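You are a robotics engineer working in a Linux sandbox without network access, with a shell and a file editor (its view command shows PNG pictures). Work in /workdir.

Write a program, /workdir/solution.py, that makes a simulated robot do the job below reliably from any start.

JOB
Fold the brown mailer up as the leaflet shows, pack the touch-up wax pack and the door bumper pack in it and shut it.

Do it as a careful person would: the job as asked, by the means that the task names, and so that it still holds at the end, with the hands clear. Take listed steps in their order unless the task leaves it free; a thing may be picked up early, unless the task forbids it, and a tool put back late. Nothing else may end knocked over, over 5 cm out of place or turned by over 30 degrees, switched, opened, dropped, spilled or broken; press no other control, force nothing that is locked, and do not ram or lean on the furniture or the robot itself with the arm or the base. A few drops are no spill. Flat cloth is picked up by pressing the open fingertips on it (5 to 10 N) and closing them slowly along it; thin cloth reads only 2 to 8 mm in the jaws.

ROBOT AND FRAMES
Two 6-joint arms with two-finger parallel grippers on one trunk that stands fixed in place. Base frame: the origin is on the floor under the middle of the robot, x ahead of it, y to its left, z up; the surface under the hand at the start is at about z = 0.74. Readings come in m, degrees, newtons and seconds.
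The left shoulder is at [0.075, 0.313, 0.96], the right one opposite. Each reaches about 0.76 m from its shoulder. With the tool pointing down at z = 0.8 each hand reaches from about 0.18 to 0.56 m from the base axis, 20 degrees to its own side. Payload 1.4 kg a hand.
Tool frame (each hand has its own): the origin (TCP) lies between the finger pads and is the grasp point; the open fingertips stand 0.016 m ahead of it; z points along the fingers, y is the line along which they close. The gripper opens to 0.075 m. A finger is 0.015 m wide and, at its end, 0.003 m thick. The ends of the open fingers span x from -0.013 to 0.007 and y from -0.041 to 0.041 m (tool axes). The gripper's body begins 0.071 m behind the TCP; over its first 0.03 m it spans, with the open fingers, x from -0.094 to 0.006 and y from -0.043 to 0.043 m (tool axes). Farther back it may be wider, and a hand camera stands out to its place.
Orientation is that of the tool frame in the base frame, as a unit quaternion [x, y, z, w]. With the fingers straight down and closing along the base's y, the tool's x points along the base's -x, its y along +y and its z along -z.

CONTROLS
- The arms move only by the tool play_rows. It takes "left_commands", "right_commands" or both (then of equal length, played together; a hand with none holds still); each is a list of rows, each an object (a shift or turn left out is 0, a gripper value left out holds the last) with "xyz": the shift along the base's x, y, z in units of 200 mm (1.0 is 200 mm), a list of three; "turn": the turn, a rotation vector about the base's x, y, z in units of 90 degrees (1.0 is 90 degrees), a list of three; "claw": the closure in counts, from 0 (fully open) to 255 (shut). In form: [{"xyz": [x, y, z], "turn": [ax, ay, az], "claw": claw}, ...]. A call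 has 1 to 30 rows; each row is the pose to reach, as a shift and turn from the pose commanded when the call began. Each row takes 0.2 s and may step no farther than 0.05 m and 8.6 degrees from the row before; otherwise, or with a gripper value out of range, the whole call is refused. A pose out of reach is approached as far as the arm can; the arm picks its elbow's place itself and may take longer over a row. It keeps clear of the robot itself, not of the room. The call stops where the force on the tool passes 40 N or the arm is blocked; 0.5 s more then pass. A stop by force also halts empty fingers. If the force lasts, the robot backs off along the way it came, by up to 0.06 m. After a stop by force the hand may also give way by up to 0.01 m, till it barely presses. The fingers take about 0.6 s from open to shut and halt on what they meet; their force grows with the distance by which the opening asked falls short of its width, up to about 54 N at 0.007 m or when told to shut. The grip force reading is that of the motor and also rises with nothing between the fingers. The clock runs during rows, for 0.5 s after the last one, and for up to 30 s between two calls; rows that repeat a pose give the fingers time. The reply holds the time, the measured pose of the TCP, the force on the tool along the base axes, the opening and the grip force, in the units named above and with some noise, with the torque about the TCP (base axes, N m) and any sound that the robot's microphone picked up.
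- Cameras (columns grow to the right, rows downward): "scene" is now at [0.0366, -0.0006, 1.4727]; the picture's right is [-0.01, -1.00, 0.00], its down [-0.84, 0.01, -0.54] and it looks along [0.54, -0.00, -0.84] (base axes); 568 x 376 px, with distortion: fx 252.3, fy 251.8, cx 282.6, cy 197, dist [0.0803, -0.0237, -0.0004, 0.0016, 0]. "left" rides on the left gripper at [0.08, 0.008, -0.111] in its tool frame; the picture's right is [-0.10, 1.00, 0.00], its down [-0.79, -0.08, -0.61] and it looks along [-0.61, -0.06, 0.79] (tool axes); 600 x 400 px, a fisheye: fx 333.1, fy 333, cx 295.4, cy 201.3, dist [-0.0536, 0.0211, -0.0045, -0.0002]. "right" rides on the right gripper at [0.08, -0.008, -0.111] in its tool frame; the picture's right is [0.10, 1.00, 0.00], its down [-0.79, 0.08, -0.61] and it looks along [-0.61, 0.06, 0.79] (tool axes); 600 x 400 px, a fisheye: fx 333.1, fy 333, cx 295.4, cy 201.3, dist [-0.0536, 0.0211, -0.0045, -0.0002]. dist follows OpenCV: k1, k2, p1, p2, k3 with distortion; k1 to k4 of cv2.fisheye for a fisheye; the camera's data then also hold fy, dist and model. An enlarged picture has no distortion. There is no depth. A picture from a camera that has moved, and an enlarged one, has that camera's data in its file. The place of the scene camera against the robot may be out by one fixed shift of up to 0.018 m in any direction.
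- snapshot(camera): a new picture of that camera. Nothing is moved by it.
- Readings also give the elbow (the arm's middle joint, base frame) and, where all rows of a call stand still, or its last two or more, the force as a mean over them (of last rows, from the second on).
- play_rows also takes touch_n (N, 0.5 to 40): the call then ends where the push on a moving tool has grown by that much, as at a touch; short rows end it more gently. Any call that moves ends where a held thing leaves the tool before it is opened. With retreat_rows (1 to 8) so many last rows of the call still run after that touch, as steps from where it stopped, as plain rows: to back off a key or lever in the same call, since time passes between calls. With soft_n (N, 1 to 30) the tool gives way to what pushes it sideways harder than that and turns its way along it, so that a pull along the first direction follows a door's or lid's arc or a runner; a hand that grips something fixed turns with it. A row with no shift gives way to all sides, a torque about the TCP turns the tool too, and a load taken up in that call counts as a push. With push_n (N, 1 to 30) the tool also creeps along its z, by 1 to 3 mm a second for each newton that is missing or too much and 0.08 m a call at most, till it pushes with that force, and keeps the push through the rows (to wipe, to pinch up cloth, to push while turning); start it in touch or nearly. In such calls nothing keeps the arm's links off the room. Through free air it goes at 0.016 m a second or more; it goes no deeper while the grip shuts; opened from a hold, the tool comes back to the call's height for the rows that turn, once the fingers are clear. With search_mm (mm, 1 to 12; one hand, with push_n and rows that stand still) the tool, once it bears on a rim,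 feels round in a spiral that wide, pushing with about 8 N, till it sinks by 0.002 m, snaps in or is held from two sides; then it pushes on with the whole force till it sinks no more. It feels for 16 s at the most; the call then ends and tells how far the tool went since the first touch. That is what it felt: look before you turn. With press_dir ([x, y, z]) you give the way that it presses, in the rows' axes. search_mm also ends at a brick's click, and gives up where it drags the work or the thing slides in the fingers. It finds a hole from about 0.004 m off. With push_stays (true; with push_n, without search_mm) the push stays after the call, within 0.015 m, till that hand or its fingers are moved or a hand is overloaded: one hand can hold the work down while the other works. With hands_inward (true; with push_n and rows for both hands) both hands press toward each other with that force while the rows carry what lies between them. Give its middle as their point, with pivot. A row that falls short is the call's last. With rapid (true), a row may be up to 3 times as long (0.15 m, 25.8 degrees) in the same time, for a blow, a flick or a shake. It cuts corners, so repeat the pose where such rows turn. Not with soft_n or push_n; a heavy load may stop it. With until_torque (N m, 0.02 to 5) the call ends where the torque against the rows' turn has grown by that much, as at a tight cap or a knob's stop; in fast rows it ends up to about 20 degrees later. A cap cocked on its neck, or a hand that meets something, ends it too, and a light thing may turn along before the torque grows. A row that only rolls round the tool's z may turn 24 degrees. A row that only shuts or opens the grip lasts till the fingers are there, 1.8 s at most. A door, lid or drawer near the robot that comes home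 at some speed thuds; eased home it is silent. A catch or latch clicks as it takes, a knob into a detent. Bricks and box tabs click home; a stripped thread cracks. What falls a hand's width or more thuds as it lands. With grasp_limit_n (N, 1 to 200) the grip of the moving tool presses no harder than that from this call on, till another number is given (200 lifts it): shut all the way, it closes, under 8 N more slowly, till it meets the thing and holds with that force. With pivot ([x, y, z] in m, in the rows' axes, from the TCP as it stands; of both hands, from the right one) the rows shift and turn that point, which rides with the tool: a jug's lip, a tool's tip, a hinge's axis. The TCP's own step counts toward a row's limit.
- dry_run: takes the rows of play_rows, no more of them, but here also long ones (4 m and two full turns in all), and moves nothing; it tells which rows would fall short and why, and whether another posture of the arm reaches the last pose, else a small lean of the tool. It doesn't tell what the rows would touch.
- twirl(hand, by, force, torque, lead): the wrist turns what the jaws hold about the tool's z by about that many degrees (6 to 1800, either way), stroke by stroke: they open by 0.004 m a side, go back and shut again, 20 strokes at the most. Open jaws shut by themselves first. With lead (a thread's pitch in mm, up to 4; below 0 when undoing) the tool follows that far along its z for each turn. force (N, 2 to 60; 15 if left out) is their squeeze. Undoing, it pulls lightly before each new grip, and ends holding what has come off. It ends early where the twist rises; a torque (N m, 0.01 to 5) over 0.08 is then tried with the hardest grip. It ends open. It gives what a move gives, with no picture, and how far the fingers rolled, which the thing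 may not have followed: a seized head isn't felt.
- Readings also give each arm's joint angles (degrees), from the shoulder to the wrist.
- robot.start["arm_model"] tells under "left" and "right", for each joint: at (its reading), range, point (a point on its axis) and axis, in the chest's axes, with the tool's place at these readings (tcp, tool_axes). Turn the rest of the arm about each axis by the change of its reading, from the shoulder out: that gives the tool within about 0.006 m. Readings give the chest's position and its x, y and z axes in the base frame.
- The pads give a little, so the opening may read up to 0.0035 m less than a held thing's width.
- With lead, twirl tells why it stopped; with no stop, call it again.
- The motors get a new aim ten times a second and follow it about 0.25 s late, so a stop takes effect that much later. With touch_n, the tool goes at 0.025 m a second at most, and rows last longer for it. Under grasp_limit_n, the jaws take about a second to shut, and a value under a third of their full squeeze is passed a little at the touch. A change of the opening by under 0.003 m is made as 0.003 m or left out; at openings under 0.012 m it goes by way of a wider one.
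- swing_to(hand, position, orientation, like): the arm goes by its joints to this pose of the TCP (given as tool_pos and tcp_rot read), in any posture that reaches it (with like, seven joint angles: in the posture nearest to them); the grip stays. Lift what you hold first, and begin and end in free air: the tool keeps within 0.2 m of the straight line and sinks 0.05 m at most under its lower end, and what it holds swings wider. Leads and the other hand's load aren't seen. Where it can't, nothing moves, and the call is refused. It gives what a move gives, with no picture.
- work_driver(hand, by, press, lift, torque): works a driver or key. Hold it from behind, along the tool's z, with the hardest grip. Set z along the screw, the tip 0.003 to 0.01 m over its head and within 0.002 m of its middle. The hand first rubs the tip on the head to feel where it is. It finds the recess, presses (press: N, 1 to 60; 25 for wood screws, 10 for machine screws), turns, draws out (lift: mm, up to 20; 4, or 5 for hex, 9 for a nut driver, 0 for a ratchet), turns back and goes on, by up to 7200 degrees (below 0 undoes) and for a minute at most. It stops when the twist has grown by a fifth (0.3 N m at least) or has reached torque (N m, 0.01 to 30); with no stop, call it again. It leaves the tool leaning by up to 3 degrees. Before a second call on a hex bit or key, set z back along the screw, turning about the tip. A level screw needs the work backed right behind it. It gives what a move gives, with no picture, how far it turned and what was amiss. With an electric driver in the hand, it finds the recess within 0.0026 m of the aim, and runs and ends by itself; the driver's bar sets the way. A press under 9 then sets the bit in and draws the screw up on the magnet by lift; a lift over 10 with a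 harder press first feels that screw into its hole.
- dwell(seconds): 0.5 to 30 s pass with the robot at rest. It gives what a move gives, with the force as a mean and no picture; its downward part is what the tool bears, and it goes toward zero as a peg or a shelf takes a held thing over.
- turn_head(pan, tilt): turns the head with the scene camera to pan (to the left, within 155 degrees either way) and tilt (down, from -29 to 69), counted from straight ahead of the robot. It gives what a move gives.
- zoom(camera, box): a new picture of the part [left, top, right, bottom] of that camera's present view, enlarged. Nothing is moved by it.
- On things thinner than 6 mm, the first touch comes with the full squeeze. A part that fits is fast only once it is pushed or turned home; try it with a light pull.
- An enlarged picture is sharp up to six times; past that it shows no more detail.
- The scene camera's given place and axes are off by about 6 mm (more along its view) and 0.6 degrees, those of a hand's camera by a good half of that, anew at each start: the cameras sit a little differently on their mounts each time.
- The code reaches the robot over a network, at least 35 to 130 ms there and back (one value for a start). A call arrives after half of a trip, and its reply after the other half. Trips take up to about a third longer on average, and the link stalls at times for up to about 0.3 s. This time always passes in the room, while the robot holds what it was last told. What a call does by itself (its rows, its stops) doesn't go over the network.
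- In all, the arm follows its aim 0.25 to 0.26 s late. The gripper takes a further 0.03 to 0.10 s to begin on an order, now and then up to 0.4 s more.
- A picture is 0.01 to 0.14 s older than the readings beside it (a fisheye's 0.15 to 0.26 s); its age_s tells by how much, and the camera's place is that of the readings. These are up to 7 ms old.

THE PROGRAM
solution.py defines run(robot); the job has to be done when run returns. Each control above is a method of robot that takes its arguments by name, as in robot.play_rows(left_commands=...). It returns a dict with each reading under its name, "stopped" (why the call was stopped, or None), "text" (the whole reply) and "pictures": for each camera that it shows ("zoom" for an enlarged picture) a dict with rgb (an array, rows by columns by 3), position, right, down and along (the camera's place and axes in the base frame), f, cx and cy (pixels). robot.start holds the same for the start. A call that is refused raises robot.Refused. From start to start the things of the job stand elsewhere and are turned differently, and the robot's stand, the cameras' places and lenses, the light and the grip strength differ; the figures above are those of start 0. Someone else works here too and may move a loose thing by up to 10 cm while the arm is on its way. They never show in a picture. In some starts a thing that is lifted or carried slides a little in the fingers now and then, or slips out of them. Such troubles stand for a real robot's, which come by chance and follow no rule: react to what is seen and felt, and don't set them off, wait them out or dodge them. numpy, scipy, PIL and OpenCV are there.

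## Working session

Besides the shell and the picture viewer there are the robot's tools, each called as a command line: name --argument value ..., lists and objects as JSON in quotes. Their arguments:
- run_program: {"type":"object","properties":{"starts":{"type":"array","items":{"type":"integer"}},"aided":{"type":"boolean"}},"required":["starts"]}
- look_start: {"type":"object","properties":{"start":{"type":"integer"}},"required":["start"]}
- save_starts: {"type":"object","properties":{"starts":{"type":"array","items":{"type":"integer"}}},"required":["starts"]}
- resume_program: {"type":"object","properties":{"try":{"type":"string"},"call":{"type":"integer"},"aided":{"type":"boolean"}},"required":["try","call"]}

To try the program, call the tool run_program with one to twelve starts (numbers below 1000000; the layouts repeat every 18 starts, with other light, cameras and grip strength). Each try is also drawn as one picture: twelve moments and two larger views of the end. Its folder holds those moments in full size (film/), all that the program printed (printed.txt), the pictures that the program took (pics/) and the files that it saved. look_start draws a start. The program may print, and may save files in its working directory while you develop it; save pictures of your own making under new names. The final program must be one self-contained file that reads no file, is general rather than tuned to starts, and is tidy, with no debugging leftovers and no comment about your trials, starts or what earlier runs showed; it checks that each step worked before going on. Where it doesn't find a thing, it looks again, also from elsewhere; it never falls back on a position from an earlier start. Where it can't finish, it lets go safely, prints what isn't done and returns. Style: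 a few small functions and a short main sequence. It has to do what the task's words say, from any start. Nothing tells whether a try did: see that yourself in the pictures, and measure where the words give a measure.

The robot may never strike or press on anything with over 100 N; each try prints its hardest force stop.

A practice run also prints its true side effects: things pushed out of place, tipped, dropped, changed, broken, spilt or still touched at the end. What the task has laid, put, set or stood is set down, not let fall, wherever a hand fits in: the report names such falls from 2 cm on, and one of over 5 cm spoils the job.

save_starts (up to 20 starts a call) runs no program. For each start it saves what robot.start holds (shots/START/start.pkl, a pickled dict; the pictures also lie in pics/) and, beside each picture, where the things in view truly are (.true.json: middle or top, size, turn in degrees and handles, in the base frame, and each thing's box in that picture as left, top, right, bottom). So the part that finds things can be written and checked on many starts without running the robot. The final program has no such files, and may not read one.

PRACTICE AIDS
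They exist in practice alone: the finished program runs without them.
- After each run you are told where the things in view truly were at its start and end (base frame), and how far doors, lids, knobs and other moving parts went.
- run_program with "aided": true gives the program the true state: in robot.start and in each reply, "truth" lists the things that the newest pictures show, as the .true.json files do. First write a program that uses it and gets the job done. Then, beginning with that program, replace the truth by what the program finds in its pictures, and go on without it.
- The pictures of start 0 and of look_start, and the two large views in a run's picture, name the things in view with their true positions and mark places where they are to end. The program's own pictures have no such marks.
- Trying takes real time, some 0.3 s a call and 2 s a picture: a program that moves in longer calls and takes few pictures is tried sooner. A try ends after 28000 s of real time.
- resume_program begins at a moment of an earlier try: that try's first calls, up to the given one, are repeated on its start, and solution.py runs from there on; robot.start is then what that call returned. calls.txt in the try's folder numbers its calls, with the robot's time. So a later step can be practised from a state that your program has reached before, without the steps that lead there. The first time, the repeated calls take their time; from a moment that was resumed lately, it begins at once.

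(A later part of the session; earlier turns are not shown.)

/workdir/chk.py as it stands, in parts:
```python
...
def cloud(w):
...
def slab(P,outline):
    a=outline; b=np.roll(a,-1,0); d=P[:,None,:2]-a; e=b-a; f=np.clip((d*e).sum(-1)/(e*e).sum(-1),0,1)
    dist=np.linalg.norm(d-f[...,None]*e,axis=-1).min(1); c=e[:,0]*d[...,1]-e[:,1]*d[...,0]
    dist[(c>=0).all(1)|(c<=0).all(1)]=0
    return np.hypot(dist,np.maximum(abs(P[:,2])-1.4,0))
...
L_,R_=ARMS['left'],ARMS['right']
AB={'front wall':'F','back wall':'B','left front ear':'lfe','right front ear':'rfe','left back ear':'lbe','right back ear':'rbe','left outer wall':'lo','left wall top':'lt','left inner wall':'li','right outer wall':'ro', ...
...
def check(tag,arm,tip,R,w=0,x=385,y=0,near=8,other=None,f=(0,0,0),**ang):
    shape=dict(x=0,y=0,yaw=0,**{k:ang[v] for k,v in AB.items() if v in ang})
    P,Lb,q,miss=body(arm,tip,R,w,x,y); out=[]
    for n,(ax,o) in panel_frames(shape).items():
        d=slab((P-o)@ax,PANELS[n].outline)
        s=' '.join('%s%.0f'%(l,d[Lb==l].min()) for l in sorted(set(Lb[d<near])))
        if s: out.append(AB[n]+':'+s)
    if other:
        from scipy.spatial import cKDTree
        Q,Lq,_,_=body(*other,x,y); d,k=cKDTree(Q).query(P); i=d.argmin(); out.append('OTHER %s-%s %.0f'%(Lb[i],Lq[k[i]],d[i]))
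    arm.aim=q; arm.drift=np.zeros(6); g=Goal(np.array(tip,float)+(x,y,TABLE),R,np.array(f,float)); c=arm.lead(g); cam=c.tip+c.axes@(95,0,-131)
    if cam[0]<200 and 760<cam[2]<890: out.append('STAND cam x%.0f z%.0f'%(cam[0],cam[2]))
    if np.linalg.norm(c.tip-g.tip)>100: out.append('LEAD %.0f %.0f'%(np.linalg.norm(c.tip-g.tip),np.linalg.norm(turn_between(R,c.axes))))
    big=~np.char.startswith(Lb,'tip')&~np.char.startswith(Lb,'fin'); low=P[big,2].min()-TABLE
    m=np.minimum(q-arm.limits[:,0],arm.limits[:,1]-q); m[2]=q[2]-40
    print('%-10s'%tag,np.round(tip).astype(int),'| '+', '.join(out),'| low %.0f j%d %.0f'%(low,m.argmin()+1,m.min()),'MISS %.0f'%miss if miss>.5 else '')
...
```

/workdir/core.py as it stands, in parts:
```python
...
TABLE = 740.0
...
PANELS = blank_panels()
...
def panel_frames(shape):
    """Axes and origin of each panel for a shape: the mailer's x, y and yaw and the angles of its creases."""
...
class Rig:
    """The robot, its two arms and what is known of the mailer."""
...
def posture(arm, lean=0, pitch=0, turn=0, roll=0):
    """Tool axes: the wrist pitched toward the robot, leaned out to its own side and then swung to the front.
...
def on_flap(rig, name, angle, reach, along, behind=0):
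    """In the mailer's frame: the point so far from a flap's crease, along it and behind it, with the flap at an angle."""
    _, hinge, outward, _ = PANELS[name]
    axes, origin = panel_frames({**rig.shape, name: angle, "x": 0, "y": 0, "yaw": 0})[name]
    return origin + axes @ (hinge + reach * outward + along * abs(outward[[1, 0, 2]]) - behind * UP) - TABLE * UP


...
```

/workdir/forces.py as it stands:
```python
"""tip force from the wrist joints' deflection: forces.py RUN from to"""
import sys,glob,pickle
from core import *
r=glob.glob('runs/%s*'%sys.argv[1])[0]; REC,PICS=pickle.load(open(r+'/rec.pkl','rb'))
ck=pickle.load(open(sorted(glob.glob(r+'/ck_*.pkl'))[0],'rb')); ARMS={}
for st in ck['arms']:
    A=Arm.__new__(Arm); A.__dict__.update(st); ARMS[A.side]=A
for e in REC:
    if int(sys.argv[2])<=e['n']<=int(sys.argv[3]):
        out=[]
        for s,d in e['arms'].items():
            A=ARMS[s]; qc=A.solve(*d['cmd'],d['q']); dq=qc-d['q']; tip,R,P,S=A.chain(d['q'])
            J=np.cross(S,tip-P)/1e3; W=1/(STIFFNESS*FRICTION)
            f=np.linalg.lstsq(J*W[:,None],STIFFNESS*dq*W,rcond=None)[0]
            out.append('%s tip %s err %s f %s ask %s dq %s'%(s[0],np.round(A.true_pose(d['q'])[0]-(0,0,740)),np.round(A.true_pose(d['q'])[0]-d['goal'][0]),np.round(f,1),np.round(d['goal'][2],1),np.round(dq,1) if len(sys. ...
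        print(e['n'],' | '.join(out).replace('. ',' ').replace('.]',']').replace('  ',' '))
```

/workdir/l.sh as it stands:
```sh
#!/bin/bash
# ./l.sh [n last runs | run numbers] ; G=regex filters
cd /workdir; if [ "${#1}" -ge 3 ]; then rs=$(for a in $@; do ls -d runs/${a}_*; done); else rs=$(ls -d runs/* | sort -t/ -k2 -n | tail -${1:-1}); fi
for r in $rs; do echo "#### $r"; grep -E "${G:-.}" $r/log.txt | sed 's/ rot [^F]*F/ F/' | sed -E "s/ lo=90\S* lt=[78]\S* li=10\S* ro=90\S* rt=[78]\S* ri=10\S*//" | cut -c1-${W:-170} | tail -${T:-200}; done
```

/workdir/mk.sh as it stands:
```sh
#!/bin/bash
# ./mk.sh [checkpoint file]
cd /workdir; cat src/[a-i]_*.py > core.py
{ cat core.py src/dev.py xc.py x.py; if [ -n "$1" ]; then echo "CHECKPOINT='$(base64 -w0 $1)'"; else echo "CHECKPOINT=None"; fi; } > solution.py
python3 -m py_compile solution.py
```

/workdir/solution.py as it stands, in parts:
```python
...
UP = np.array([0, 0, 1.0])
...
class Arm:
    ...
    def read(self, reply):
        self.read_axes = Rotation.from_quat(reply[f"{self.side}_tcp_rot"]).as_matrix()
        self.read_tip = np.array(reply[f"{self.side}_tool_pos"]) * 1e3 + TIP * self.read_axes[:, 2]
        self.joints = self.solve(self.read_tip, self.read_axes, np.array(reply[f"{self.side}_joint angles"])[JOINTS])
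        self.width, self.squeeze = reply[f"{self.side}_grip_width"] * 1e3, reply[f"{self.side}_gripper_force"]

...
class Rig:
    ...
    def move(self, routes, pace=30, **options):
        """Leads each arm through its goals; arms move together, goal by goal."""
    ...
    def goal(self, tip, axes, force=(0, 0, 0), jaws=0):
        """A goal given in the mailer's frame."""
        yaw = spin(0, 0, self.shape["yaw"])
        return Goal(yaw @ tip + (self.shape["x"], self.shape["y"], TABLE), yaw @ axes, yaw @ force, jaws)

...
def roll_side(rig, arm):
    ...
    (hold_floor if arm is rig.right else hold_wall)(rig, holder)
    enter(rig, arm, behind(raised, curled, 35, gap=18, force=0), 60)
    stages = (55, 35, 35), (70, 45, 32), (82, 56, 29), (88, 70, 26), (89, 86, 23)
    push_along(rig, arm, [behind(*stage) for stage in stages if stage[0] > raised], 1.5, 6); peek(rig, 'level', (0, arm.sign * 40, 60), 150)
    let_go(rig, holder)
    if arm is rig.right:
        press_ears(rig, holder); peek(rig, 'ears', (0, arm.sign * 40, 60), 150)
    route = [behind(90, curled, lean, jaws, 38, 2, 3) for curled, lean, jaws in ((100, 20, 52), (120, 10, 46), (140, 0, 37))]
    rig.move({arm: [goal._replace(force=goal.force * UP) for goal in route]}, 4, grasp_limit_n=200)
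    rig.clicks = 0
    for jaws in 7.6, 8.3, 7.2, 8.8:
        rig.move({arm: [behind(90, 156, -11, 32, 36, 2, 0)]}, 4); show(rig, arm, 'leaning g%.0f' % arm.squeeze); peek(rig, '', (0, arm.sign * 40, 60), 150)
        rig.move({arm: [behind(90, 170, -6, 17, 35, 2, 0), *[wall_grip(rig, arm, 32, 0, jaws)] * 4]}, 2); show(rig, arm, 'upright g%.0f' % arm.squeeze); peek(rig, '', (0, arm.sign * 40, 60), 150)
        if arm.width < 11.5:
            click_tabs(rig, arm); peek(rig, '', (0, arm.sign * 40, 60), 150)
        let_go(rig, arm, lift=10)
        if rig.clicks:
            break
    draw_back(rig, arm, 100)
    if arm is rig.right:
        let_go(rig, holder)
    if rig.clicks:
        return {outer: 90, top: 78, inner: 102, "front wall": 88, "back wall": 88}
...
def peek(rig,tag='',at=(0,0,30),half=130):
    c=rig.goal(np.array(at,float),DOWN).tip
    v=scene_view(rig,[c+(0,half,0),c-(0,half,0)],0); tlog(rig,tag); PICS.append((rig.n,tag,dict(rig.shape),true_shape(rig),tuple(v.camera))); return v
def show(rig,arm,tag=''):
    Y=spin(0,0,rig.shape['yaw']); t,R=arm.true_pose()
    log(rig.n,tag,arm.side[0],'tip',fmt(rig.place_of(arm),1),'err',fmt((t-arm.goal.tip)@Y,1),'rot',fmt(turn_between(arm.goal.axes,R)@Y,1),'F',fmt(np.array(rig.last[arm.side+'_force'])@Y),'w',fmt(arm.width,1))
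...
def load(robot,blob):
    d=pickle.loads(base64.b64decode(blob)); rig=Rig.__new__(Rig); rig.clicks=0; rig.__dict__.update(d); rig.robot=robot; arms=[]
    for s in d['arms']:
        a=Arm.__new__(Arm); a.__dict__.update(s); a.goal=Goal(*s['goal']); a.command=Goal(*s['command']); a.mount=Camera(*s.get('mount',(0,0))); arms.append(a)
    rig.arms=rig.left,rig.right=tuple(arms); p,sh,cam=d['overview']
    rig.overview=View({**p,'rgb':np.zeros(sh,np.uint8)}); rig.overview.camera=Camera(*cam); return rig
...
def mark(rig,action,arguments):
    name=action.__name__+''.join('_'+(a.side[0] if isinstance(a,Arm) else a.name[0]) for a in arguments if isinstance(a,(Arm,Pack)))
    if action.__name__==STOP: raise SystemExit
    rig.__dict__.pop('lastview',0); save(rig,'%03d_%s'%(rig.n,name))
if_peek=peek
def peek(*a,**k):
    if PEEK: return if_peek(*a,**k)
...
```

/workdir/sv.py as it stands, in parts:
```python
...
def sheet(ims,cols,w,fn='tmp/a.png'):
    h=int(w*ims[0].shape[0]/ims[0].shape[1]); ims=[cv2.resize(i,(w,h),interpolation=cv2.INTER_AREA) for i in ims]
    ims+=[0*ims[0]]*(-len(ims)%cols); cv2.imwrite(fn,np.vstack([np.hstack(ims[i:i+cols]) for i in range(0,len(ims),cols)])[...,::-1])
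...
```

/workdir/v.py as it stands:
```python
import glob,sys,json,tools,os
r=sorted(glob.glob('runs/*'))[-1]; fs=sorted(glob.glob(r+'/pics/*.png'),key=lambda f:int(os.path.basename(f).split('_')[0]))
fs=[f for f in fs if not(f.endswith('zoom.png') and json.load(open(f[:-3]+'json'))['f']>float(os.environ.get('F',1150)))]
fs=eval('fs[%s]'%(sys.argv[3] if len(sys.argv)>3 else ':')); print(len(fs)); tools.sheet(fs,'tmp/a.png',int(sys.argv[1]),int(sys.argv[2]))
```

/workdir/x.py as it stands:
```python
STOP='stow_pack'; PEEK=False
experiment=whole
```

```bash
cd /workdir; python3 - <<'E'
import glob,tools
fs=sorted(glob.glob('runs/080_start8/pics/05*.png')+glob.glob('runs/080_start8/pics/06*.png'))
print(fs)
tools.sheet(fs[:4],'tmp/a.png',2,500)
E
```

```text
['runs/080_start8/pics/052_right.png', 'runs/080_start8/pics/054_right.png', 'runs/080_start8/pics/059_zoom.png', 'runs/080_start8/pics/060_zoom.png', 'runs/080_start8/pics/061_zoom.png', 'runs/080_start8/pics/063_left.png', 'runs/080_start8/pics/065_left.png', 'runs/080_start8/pics/069_right.png']
```

View /workdir/tmp/a.png

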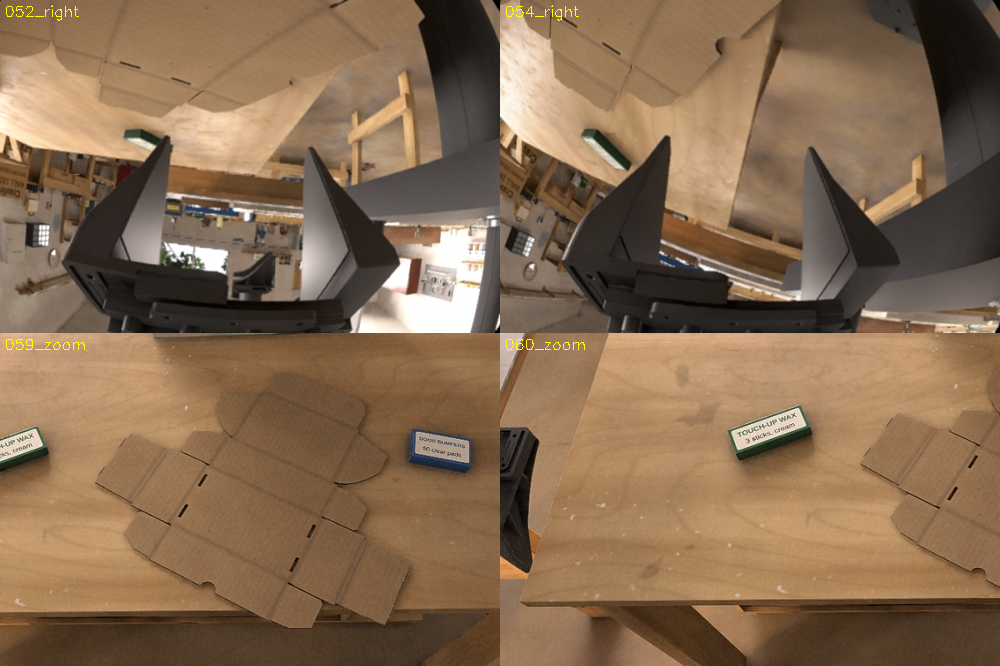

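```bash
cd /workdir; python3 forces.py 080_start9 182 186 1; python3 forces.py 080_start0 162 165 1; python3 forces.py 080_start9 130 131 1; python3 - <<'E'
import pickle,numpy as np
np.set_printoptions(precision=0,suppress=True,linewidth=200)
for run,ns in ('080_start9',(131,182,183,184)),('080_start0',(162,163)):
  REC,P=pickle.load(open('runs/%s/rec.pkl'%run,'rb'))
  for r in REC:
    if r['n'] in ns: print(run,r['n'],r['r']['right_joint angles'],r['arms']['right']['aim'],r['r']['right_force'])
E
echo "STOP='raise_side'; PEEK=True
experiment=whole" > x.py; ./mk.sh runs/080_start0/ck_247_roll_side_r.pkl
python3 - <<'E'
p='/workdir/solution.py'; s=open(p).read()
s=s.replace("for jaws in 7.6, 8.3, 7.2, 8.8:","for jaws in 7.6,:").replace("        if arm.width < 11.5:\n","        raise SystemExit\n        if arm.width < 11.5:\n").replace("    rig.move({arm: [goal._replace(force=goal.force * UP) for goal in route]}, 4, grasp_limit_n=200)","    for goal in route: rig.move({arm: [goal._replace(force=goal.force * UP)]}, 4, grasp_limit_n=200); show(rig,arm); show(rig,holder); peek(rig, '', (0, arm.sign * 40, 60), 150)")
open(p,'w').write(s)
E
```

```text
182 r tip [ 490 -140  8] err [ 3 -15 -3] f [ 2.7 5.1 -4.3] ask [0 0 0] dq [ 1.2 1.2 -0.9 -1.5 -2.3 1.9]
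183 l tip [398 141 -2] err [-3 -1 -4] f [ 0.5 -0.7 -18.2] ask [ 0.3 -0 -18 ] dq [-0  4.1 2.9 -4.5 11.8 -2.6] | r tip [ 468 -142  7] err [ -4 -13 -9] f [-0.9 1.7 2.2] ask [-0.5 0  0.1] dq [ 0.6 -0.7 -0.3 -0.9 -2.5 1.5]
184 l tip [398 140 -2] err [-3 -1 -4] f [ 0.5 -0.8 -18.1] ask [ 0.3 -0.1 -18 ] dq [ 0  4.1 2.9 -4.5 11.7 -2.6] | r tip [ 450 -137  11] err [ -7 -11 -9] f [0.1 2.3 1.1] ask [-0.4 0.2 0.1] dq [ 0.7 -0.6 -0.2 -1.8 -2.2 2.2]
185 l tip [398 140 -1] err [-3 -1 -4] f [ 0.6 -1.1 -18.2] ask [ 0.4 -0.5 -18 ] dq [ 0.1 4.1 2.9 -4.7 11.5 -2.5] | r tip [ 433 -123  17] err [-10 -5 -8] f [0.4 1.7 1 ] ask [-0.7 0.8 0.2] dq [ 0.5 -0.4 -0.2 -2 -1.6 1.6]
186 l tip [398 140 -2] err [-3 -1 -4] f [ 0.4 -1.2 -18.1] ask [ 0.2 -0.5 -18 ] dq [ 0.1 4.1 2.9 -4.5 11.4 -2.5] | r tip [ 426 -110  21] err [-8 -5 -6] f [ 1.7 2.6 -0.8] ask [-0.3 0.9 0.1] dq [ 0.7 -0.4 0.1 -2.8 -1  1.9]
162 r tip [ 506 -143  18] err [ 13 -14  6] f [ 3.4 5.9 -6.6] ask [0 0 0] dq [ 1.6 1.3 -0.4 0.7 -1.4 0.3]
163 l tip [406 139  1] err [-1 3 -2] f [ 0.4 -1.9 -18.7] ask [ 0.3 -0 -18 ] dq [ 0.3 5.1 2.4 -5.2 11.3 -2.2] | r tip [ 487 -145  19] err [ 9 -11  3] f [-1.1 2 -0.5] ask [-0.5 0  0.1] dq [ 0.9 -0.3 0.4 1.3 -2  0.1]
164 l tip [407 140  1] err [-0 3 -2] f [ 1.5 -2.3 -19.1] ask [ 1.7 -0.1 -18 ] dq [ 0.3 4.9 1.8 -6.5 11.5 -2.2] | r tip [ 484 -144  18] err [ 6 -11  2] f [-2.6 2.6 -0.9] ask [-2.8 0.1 0.6] dq [ 1.2 0.2 0.6 3.3 -3.1 0.3]
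165 l tip [406 139  1] err [-1 2 -2] f [ 1.4 -2.6 -18.8] ask [ 1.6 -0.8 -18 ] dq [ 0.3 5  1.7 -6.4 11.1 -2.1] | r tip [ 469 -142  23] err [ 6 -11  3] f [ 0.8 6.4 -5 ] ask [-2.7 1.3 0.6] dq [ 2.1 0.2 1  1.7 -3.4 0.9]
130 r tip [291 -24 14] err [-3 1 -0] f [ 1.8 2.2 -4.6] ask [0 0 0] dq [-0.1 0.7 0.2 -0.2 -0.3 -0.5]
131 r tip [304 -11 15] err [10 13 13] f [ -0.9 -0.4 -16.9] ask [ 0  0 -15] dq [-0  4.1 2.7 15.5 -0.4 0.9]
080_start9 131 [46.7, 28.2, 0.0, 148.9, -40.2, 82.7, -28.3] [ 46.  28. 149. -35.  82. -28.] [-0.1, 1.0, -0.7]
080_start9 182 [8.1, 39.6, 0.0, 123.5, -15.6, 53.8, -75.2] [  9.  40. 123. -16.  51. -74.] [-2.6, -3.9, 3.6]
080_start9 183 [8.3, 37.6, 0.0, 128.2, -16.8, 53.4, -75.4] [  9.  37. 127. -18.  51. -74.] [4.6, -0.8, -0.4]
080_start9 184 [9.5, 34.9, 0.0, 132.1, -18.1, 53.9, -74.6] [ 10.  35. 131. -20.  52. -73.] [4.6, 0.2, -4.1]
080_start0 162 [9.0, 39.8, 0.0, 121.2, -19.1, 51.1, -79.0] [ 10.  40. 121. -18.  49. -79.] [-2.3, -4.9, 4.5]
080_start0 163 [9.1, 37.5, 0.0, 125.8, -20.9, 50.9, -79.4] [ 10.  38. 126. -20.  49. -79.] [4.4, -2.1, -2.2]
```

resume_program --try "080_start0" --call 247 --aided true

```text
start 0: the program ran to its end; ended at 601 s after 27 calls; force stops 0; side effects: care box right side is still touched; care box right inner is still touched; picture: runs/081_start0/film.png
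truly, at the start (base frame, m): brown mailer middle [0.442, 0.086, 0.741], turned -133.0 degrees; touch-up wax pack middle [0.494, 0.355, 0.749], turned 70.0 degrees; brown mailer inside top [0.445, 0.084, 0.743], turned -133.0 degrees; door bumper pack middle [0.508, -0.324, 0.749], turned -72.0 degrees; cabinet hinge carton middle [0.42, 0.83, 0.832], turned 180.0 degrees; black bar pull middle [0.581, 0.75, 0.825], turned -95.0 degrees; brown mailer left front ear middle [0.458, 0.229, 0.741], turned to -0.0 degrees (shut 90.0, open 0.0); cabinet face frame middle [0.082, 0.892, 0.834], turned -177.0 degrees
truly, at the end (base frame, m): brown mailer middle [0.428, 0.005, 0.741], turned -89.0 degrees; touch-up wax pack middle [0.494, 0.355, 0.749], turned 70.0 degrees; brown mailer inside top [0.432, 0.005, 0.743], turned -89.0 degrees; door bumper pack middle [0.508, -0.324, 0.749], turned -72.0 degrees; brown mailer right wall top middle [0.43, -0.085, 0.806], turned to 56.8 degrees (shut 90.0, open 0.0); brown mailer right inner wall middle [0.43, -0.081, 0.777], turned to 120.7 degrees (shut 90.0, open 0.0); brown mailer right outer wall middle [0.43, -0.088, 0.773], turned to 90.4 degrees (shut 90.0, open 0.0); brown mailer right front ear middle [0.396, -0.085, 0.774], turned to 90.0 degrees (shut 90.0, open 0.0); brown mailer right back ear middle [0.466, -0.084, 0.775], turned to 90.0 degrees (shut 90.0, open 0.0); brown mailer left front ear middle [0.393, 0.094, 0.774], turned to 89.6 degrees (shut 90.0, open 0.0); brown mailer left back ear middle [0.464, 0.098, 0.775], turned to 83.7 degrees (shut 90.0, open 0.0); brown mailer left outer wall middle [0.426, 0.13, 0.742], turned to 0.0 degrees (shut 90.0, open 0.0); brown mailer left lid wing middle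 [0.503, 0.111, 0.858], turned to 1.0 degrees (shut 90.0, open 0.0); brown mailer right lid wing middle [0.495, -0.096, 0.86], turned to 30.0 degrees (shut 90.0, open 0.0); brown mailer left wall top middle [0.426, 0.165, 0.742], turned to 0.2 degrees (shut 90.0, open 0.0); brown mailer front wall middle [0.369, 0.004, 0.773], turned to 85.4 degrees (shut 90.0, open 0.0)
truly, parts that move: brown mailer left front ear turns from 90 (shut) to 0 (open) degrees: -0 at the start, -18.7 to 153.8 on the way, 89.6 at the end; brown mailer front wall turns from 90 (shut) to 0 (open) degrees: 0 at the start, 0 to 143.2 on the way, 85.4 at the end; brown mailer left outer wall turns from 90 (shut) to 0 (open) degrees: -0 at the start, -0 to 2.5 on the way, 0 at the end; brown mailer left wall top turns from 90 (shut) to 0 (open) degrees: 0 at the start, -0.1 to 0.3 on the way, 0.2 at the end; brown mailer right front ear turns from 90 (shut) to 0 (open) degrees: -0 at the start, -18.7 to 148.8 on the way, 90 at the end; brown mailer left inner wall turns from 90 (shut) to 0 (open) degrees: 0 at the start, 0 to 0.1 on the way, 0 at the end; brown mailer right inner wall turns from 90 (shut) to 0 (open) degrees: 0 at the start, 0 to 120.7 on the way, 120.7 at the end; brown mailer right lid wing turns from 90 (shut) to 0 (open) degrees: 0 at the start, 0 to 54.7 on the way, 30 at the end
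```

```bash
cd /workdir; ./l.sh | tail -19; F=1400 python3 v.py 3 400 -6:
```

```text
256 f1.7 r tip -2.0 -87.7 72.9 err -2.0 -5.7 -2.8 F -4 -5 3 w 60.1
257 f1.7 r tip -1.7 -83.7 63.3 err -1.7 -6.9 -1.7 F -6 -4 4 w 60.3
258 level TRUE 425 -3 0  F=78 B=74 lfe=91 rfe=117 lbe=84 rbe=110 ro=95 rt=61 ri=21 rw=30
263 ears TRUE 426 -1 0  F=86 B=79 lfe=89 rfe=99 lbe=83 rbe=98 ro=91 rt=68 ri=17 lw=1 rw=30
264  r tip -0.5 -77.6 56.1 err -0.5 -3.0 0.7 F -3 -4 5 w 51.7
264  l tip -1.8 86.6 53.8 err -1.8 4.1 0.5 F 1 -1 16 w 29.0
265  TRUE 426 -1 0  F=86 B=79 lfe=89 rfe=90 lbe=83 rbe=99 ro=90 rt=72 ri=29 lw=1 rw=30
266  r tip 0.8 -71.8 48.8 err 0.8 4.2 2.1 F -2 -0 4 w 46.0
266  l tip -1.8 86.5 53.9 err -1.9 4.0 0.6 F -0 2 15 w 29.3
267  TRUE 426 -1 0  F=86 B=79 lfe=89 rfe=90 lbe=84 rbe=96 ro=90 rt=69 ri=48 lw=1 rw=30
268  r tip 1.4 -74.9 42.5 err 1.4 4.5 3.4 F -4 -4 4 w 37.4
268  l tip -1.8 86.4 53.8 err -1.9 3.9 0.5 F 1 1 16 w 29.0
269  TRUE 426 -1 0  F=86 B=79 lfe=89 rfe=90 lbe=84 rbe=94 ro=90 rt=66 ri=70 lw=1 rw=30
270 play_rows stopped in row 6 (right hand): the held thing left the tool; the commanded pose is now the measured one ['stopped in row 6 (right hand): the held thing left
271 leaning g2 r tip 3.4 -82.3 41.9 err 3.4 3.5 4.9 F -1 -1 2 w 32.1
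272  TRUE 426 -1 0  F=86 B=79 lfe=90 rfe=89 lbe=84 rbe=89 ro=89 rt=59 ri=93 lw=1 rw=30
273 upright g12 r tip 8.8 -83.9 42.6 err 8.8 6.1 10.6 F 1 2 3 w 9.0
274  TRUE 428 5 1  F=85 B=81 lfe=90 rfe=90 lbe=84 rbe=90 ro=90 rt=57 ri=121 lw=1 rw=30
STOPPED
1
```

View /workdir/tmp/a.png

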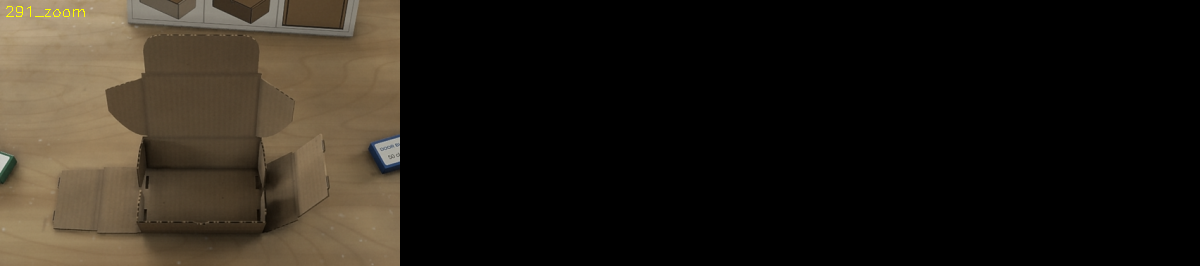

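```bash
cd /workdir; sed -i 's/shape=dict(x=0,y=0,yaw=0,\*\*{k:ang\[v\] for k,v in AB.items() if v in ang})/shape=dict(x=0,y=0,yaw=0,**{k:ang.get(v,0) for k,v in AB.items()})/' chk.py; tail -12 chk.py; python3 forces.py 080_start0 278 283 1; grep -m1 "^281" runs/080_start0/log.txt | cut -c1-400; sed -n 279,283p runs/080_start0/calls.txt
cat > t_b.py <<'E'
from chk import *
class R0: pass
rig=Rig.__new__(Rig)
for B in 71,80:
  rig.shape={**dict.fromkeys(PANELS,0),'x':0,'y':0,'yaw':0,'back wall':B,'front wall':84}
  for ang,reach,along,lean,turn,roll in (-20,42,72,52,25,130),(2,42,72,52,25,130),(-30,36,76,52,0,105),(0,36,76,52,0,105),(25,38,76,52,5,110),(48,40,76,52,12,117),(70,42,74,52,20,125),(110,42,72,52,25,130),(146,42,72,52,25,130):
    p=on_flap(rig,'right back ear',ang,reach,along,4)
    check('B%d a%d'%(B,ang),R_,p,posture(R_,lean,0,turn,roll),0,x=415,B=B,F=84,rbe=max(ang,0),rw=33)
E
python3 t_b.py
```

```text
    shape=dict(x=0,y=0,yaw=0,**{k:ang.get(v,0) for k,v in AB.items()})
    P,Lb,q,miss=body(arm,tip,R,w,x,y); P=P[::2]; Lb=Lb[::2]; best=(99,'')
    for n,(ax,o) in panel_frames(shape).items():
        if AB[n] in skip: continue
        loc=(P-o)@ax; k=abs(loc[:,2])<best[0]+2
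        if k.any():
            d=slab(loc[k],PANELS[n].outline)
            if d.min()<best[0]: best=(d.min(),AB[n]+':'+Lb[k][d.argmin()])
    m=np.minimum(q-arm.limits[:,0],arm.limits[:,1]-q); m[2]=q[2]-40
    if m.min()<best[0]: best=(m.min(),'j%d'%(m.argmin()+1))
    if miss>.5: best=(-99,'miss')
    return best
278 r tip [422 -92 40] err [ 2 -1 -0] f [ 3.8  0.5 -18.4] ask [ 3.2  0 -16 ] dq [-0.7 4.7 2.3 4.2 -1.8 -0.2]
279 r tip [422 -92 39] err [ 2 -1 -1] f [ 4.1  0.4 -20.1] ask [ 3.6  0 -18 ] dq [-0.6 5.3 2.6 4.8 -1.7 -0 ]
280 r tip [422 -92 38] err [ 2 -1 -1] f [ 4.6  0.4 -22.3] ask [ 4  0 -20] dq [-0.7 5.7 3.2 5.1 -1.9 -0.1]
281 r tip [406 -95  9] err [-14 -4 -29] f [ -0.9 -2.2 -10 ] ask [ 4.4  0 -22 ] dq [-0.8 2.6 2.5 6.7 -0.2 -0.9]
282 l tip [453 90 186] err [ 37 -28 46] f [-1.3 2.9 -7.6] ask [0 0 0] dq [-0.5 -1.1 5.2 4.5 7.4 -2.2]
283 r tip [ 354 -103  81] err [-8 -8 -6] f [-0.1 0.4 3 ] ask [0 0 0] dq [ 0.5 -1  0 -1.1 0.5 1.1]
281 play_rows stopped in row 2 (right hand): the force on the tool passed its limit at 75 N (the readings are from after the stop); the commanded pose is now the measured one ['stopped in row 2 (right hand): the force on the tool passed its limit at 75 N (the readings are from after the stop); the commanded pose is now the measured one']
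279 622.4 s play_rows
280 623.9 s play_rows
281 624.7 s play_rows
282 627.9 s play_rows
283 630.8 s play_rows
B71 a-20   [  79 -128   10] | rbe:fin0 tip4 | low 17 j6 38 
B71 a2     [  64 -132   15] | rbe:fin0 tip0 | low 22 j6 38 
B71 a-30   [  83 -119   13] | rbe:fin0, rw:fin0 rail2 | low 9 j6 27 
B71 a0     [  67 -126   18] | rbe:fin0 tip0, rw:fin0 rail5 | low 15 j6 26 
B71 a25    [  51 -126   24] | rbe:fin0 tip0 | low 21 j6 29 
B71 a48    [  37 -120   29] | rbe:fin0 tip0 | low 28 j6 36 
B71 a70    [  26 -108   30] | rbe:fin0 tip0 | low 34 j6 42 
B71 a110   [ 23 -80  29] | rbe:fin4 tip0 | low 36 j6 48 
B71 a146   [ 36 -58  25] | rbe:tip1 | low 31 j6 50 
B80 a-20   [  77 -128   13] | rbe:fin0 tip5, rw:fin1 rail0 | low 20 j6 38 
B80 a2     [  62 -132   16] | rbe:fin0 tip0 | low 23 j6 38 
B80 a-30   [  81 -119   17] | rbe:fin0, rw:fin0 rail5 | low 13 j6 27 
B80 a0     [  64 -126   20] | rbe:fin0 tip0, rw:fin0 | low 16 j6 26 
B80 a25    [  48 -126   23] | rbe:fin0 tip0, rw:fin4 rail8 | low 20 j6 30 
B80 a48    [  33 -120   25] | rbe:fin0 tip0 | low 25 j6 36 
B80 a70    [  22 -108   25] | rbe:fin0 tip0 | low 29 j6 42 
B80 a110   [ 19 -80  24] | rbe:fin3 tip0 | low 30 j6 48 
B80 a146   [ 33 -58  21] | rbe:fin8 tip1 | low 28 j6 50 
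```

```bash
cd /workdir; cat > t_b.py <<'E'
import os; os.environ['OMP_NUM_THREADS']=os.environ['OPENBLAS_NUM_THREADS']='1'
from chk import *
import itertools,sys
from multiprocessing import Pool
rig=Rig.__new__(Rig); C,Lb=cloud(0); far=np.linalg.norm(C,axis=1)>16
def clear(ang,reach,along,lean,turn,roll):
    R=posture(R_,lean,0,turn,roll); out={}
    for B in 71,81:
        rig.shape=sh={**dict.fromkeys(PANELS,0),'x':0,'y':0,'yaw':0,'back wall':B,'front wall':84,'right back ear':max(ang,0)}
        P=C@R.T+on_flap(rig,'right back ear',ang,reach,along,4)+(0,0,TABLE); out['low']=min(out.get('low',99),P[far,2].min()-TABLE-4)
        for rw in 0,35:
            F=panel_frames({**sh,'right lid wing':rw})
            for n in 'right lid wing','lid','back wall','right back ear','front wall','right front ear':
                ax,o=F[n]; loc=(P[far]-o)@ax; loc=loc[abs(loc[:,2])<25]
                d=slab(loc,PANELS[n].outline).min() if len(loc) else 25
                out[AB[n]]=min(out.get(AB[n],99),d+6*(n=='right back ear'))
    return out
def job(ang):
    res=[]
    for lean,turn,roll in itertools.product((46,54,62),(-15,0,12,25),range(10,151,20)):
        o=clear(ang,42,74,lean,turn,roll); res.append((min(o.values()),lean,turn,roll,min(o,key=o.get)))
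    res.sort(reverse=True); return 'a%d '%ang+' | '.join('%.0f l%d t%d r%d %s'%r for r in res[:9])
if __name__=='__main__':
    with Pool(2) as p: print('\n'.join(p.map(job,(-20,0,20,40,65,100))))
E
time python3 t_b.py
```

```text
a-20 13 l46 t-15 r10 rbe | 12 l54 t-15 r10 low | 11 l54 t0 r10 rbe | 10 l54 t0 r30 low | 10 l54 t-15 r30 low | 10 l62 t0 r10 low | 10 l62 t-15 r10 low | 9 l46 t0 r30 rbe | 9 l46 t-15 r30 rw
a0 8 l62 t-15 r10 rbe | 8 l62 t-15 r30 rbe | 8 l62 t0 r10 rbe | 7 l62 t12 r10 rbe | 7 l62 t25 r150 rbe | 7 l62 t25 r10 rbe | 7 l62 t0 r30 rbe | 7 l62 t12 r30 rbe | 7 l62 t0 r150 rbe
a20 11 l62 t-15 r30 rbe | 10 l62 t-15 r10 rbe | 9 l62 t0 r30 rbe | 9 l62 t0 r10 rbe | 9 l62 t12 r30 rbe | 9 l62 t12 r10 rbe | 8 l54 t-15 r10 rbe | 8 l62 t25 r10 rbe | 8 l62 t25 r30 rbe
a40 12 l62 t-15 r10 rbe | 12 l62 t0 r30 rbe | 11 l54 t-15 r10 rbe | 11 l62 t12 r30 rbe | 11 l62 t0 r10 rbe | 10 l62 t25 r30 rbe | 10 l54 t12 r30 rbe | 10 l62 t12 r10 rbe | 9 l54 t0 r10 rbe
a65 15 l62 t0 r10 rbe | 14 l62 t12 r30 rbe | 13 l62 t12 r10 rbe | 12 l62 t25 r30 rbe | 12 l54 t0 r10 rw | 12 l54 t12 r10 rbe | 11 l54 t25 r30 rbe | 11 l62 t25 r10 rbe | 11 l62 t-15 r150 rbe
a100 17 l62 t25 r10 rbe | 16 l62 t-15 r150 rw | 16 l54 t25 r10 rw | 15 l62 t0 r150 rbe | 13 l54 t0 r150 rbe | 12 l62 t12 r10 rw | 11 l54 t12 r150 rbe | 10 l62 t25 r30 rw | 9 l46 t12 r150 rbe
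real	0m5.430s
user	0m9.411s
sys	0m0.820s
```

```bash
cd /workdir; cat > t_c.py <<'E'
from t_b import *
for roll in 10,25:
  for ang,lean,turn in (-20,56,0),(0,58,0),(20,60,0),(45,60,5),(70,60,12),(90,60,20),(110,60,28),(130,60,34),(146,60,38):
    o=clear(ang,42,74,lean,turn,roll); print(roll,ang,' '.join('%s%.0f'%kv for kv in o.items() if kv[1]<16),end=' || ')
    rig.shape['back wall']=75; check('',R_,on_flap(rig,'right back ear',ang,42,74,4),posture(R_,lean,0,turn,roll),0,x=410,near=0.01,B=75,F=84,rfe=90)
E
python3 t_c.py
```

```text
10 -20 low11 rbe11 ||            [  79 -128   14] |  | low 26 j5 32 
10 0 low15 rbe7 ||            [  65 -132   17] | rbe:fin0 tip0 | low 26 j5 30 
10 20 rbe9 ||            [  51 -131   21] | rbe:fin0 tip0 | low 27 j5 28 
10 45 rbe11 ||            [  35 -123   25] |  | low 31 j5 29 
10 70 rbe14 ||            [  24 -108   28] |  | low 34 j5 32 
10 90  ||            [ 21 -94  29] |  | low 35 j5 38 
10 110  ||            [ 22 -80  29] |  | low 35 j5 46 
10 130 rw10 rbe14 rfe14 ||            [ 28 -66  27] |  | low 33 j4 40 
10 146 rw3 rbe11 rfe5 ||            [ 35 -58  25] |  | low 31 j4 36 
25 -20 low10 rbe11 ||            [  79 -128   14] |  | low 28 j5 32 
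25 0 low14 rbe6 ||            [  65 -132   17] | rbe:fin0 tip0 | low 28 j5 30 
25 20 rbe9 ||            [  51 -131   21] | rbe:fin0 tip0 | low 29 j5 28 
25 45 rbe12 ||            [  35 -123   25] |  | low 33 j5 29 
25 70 rw16 rbe15 ||            [  24 -108   28] |  | low 36 j5 32 
25 90 rw9 ||            [ 21 -94  29] |  | low 37 j5 38 
25 110 rw6 rbe15 ||            [ 22 -80  29] |  | low 36 j5 46 
25 130 rw2 rbe13 rfe10 ||            [ 28 -66  27] |  | low 35 j4 41 
25 146 rw0 rbe11 rfe2 ||            [ 35 -58  25] |  | low 33 j4 38 
```

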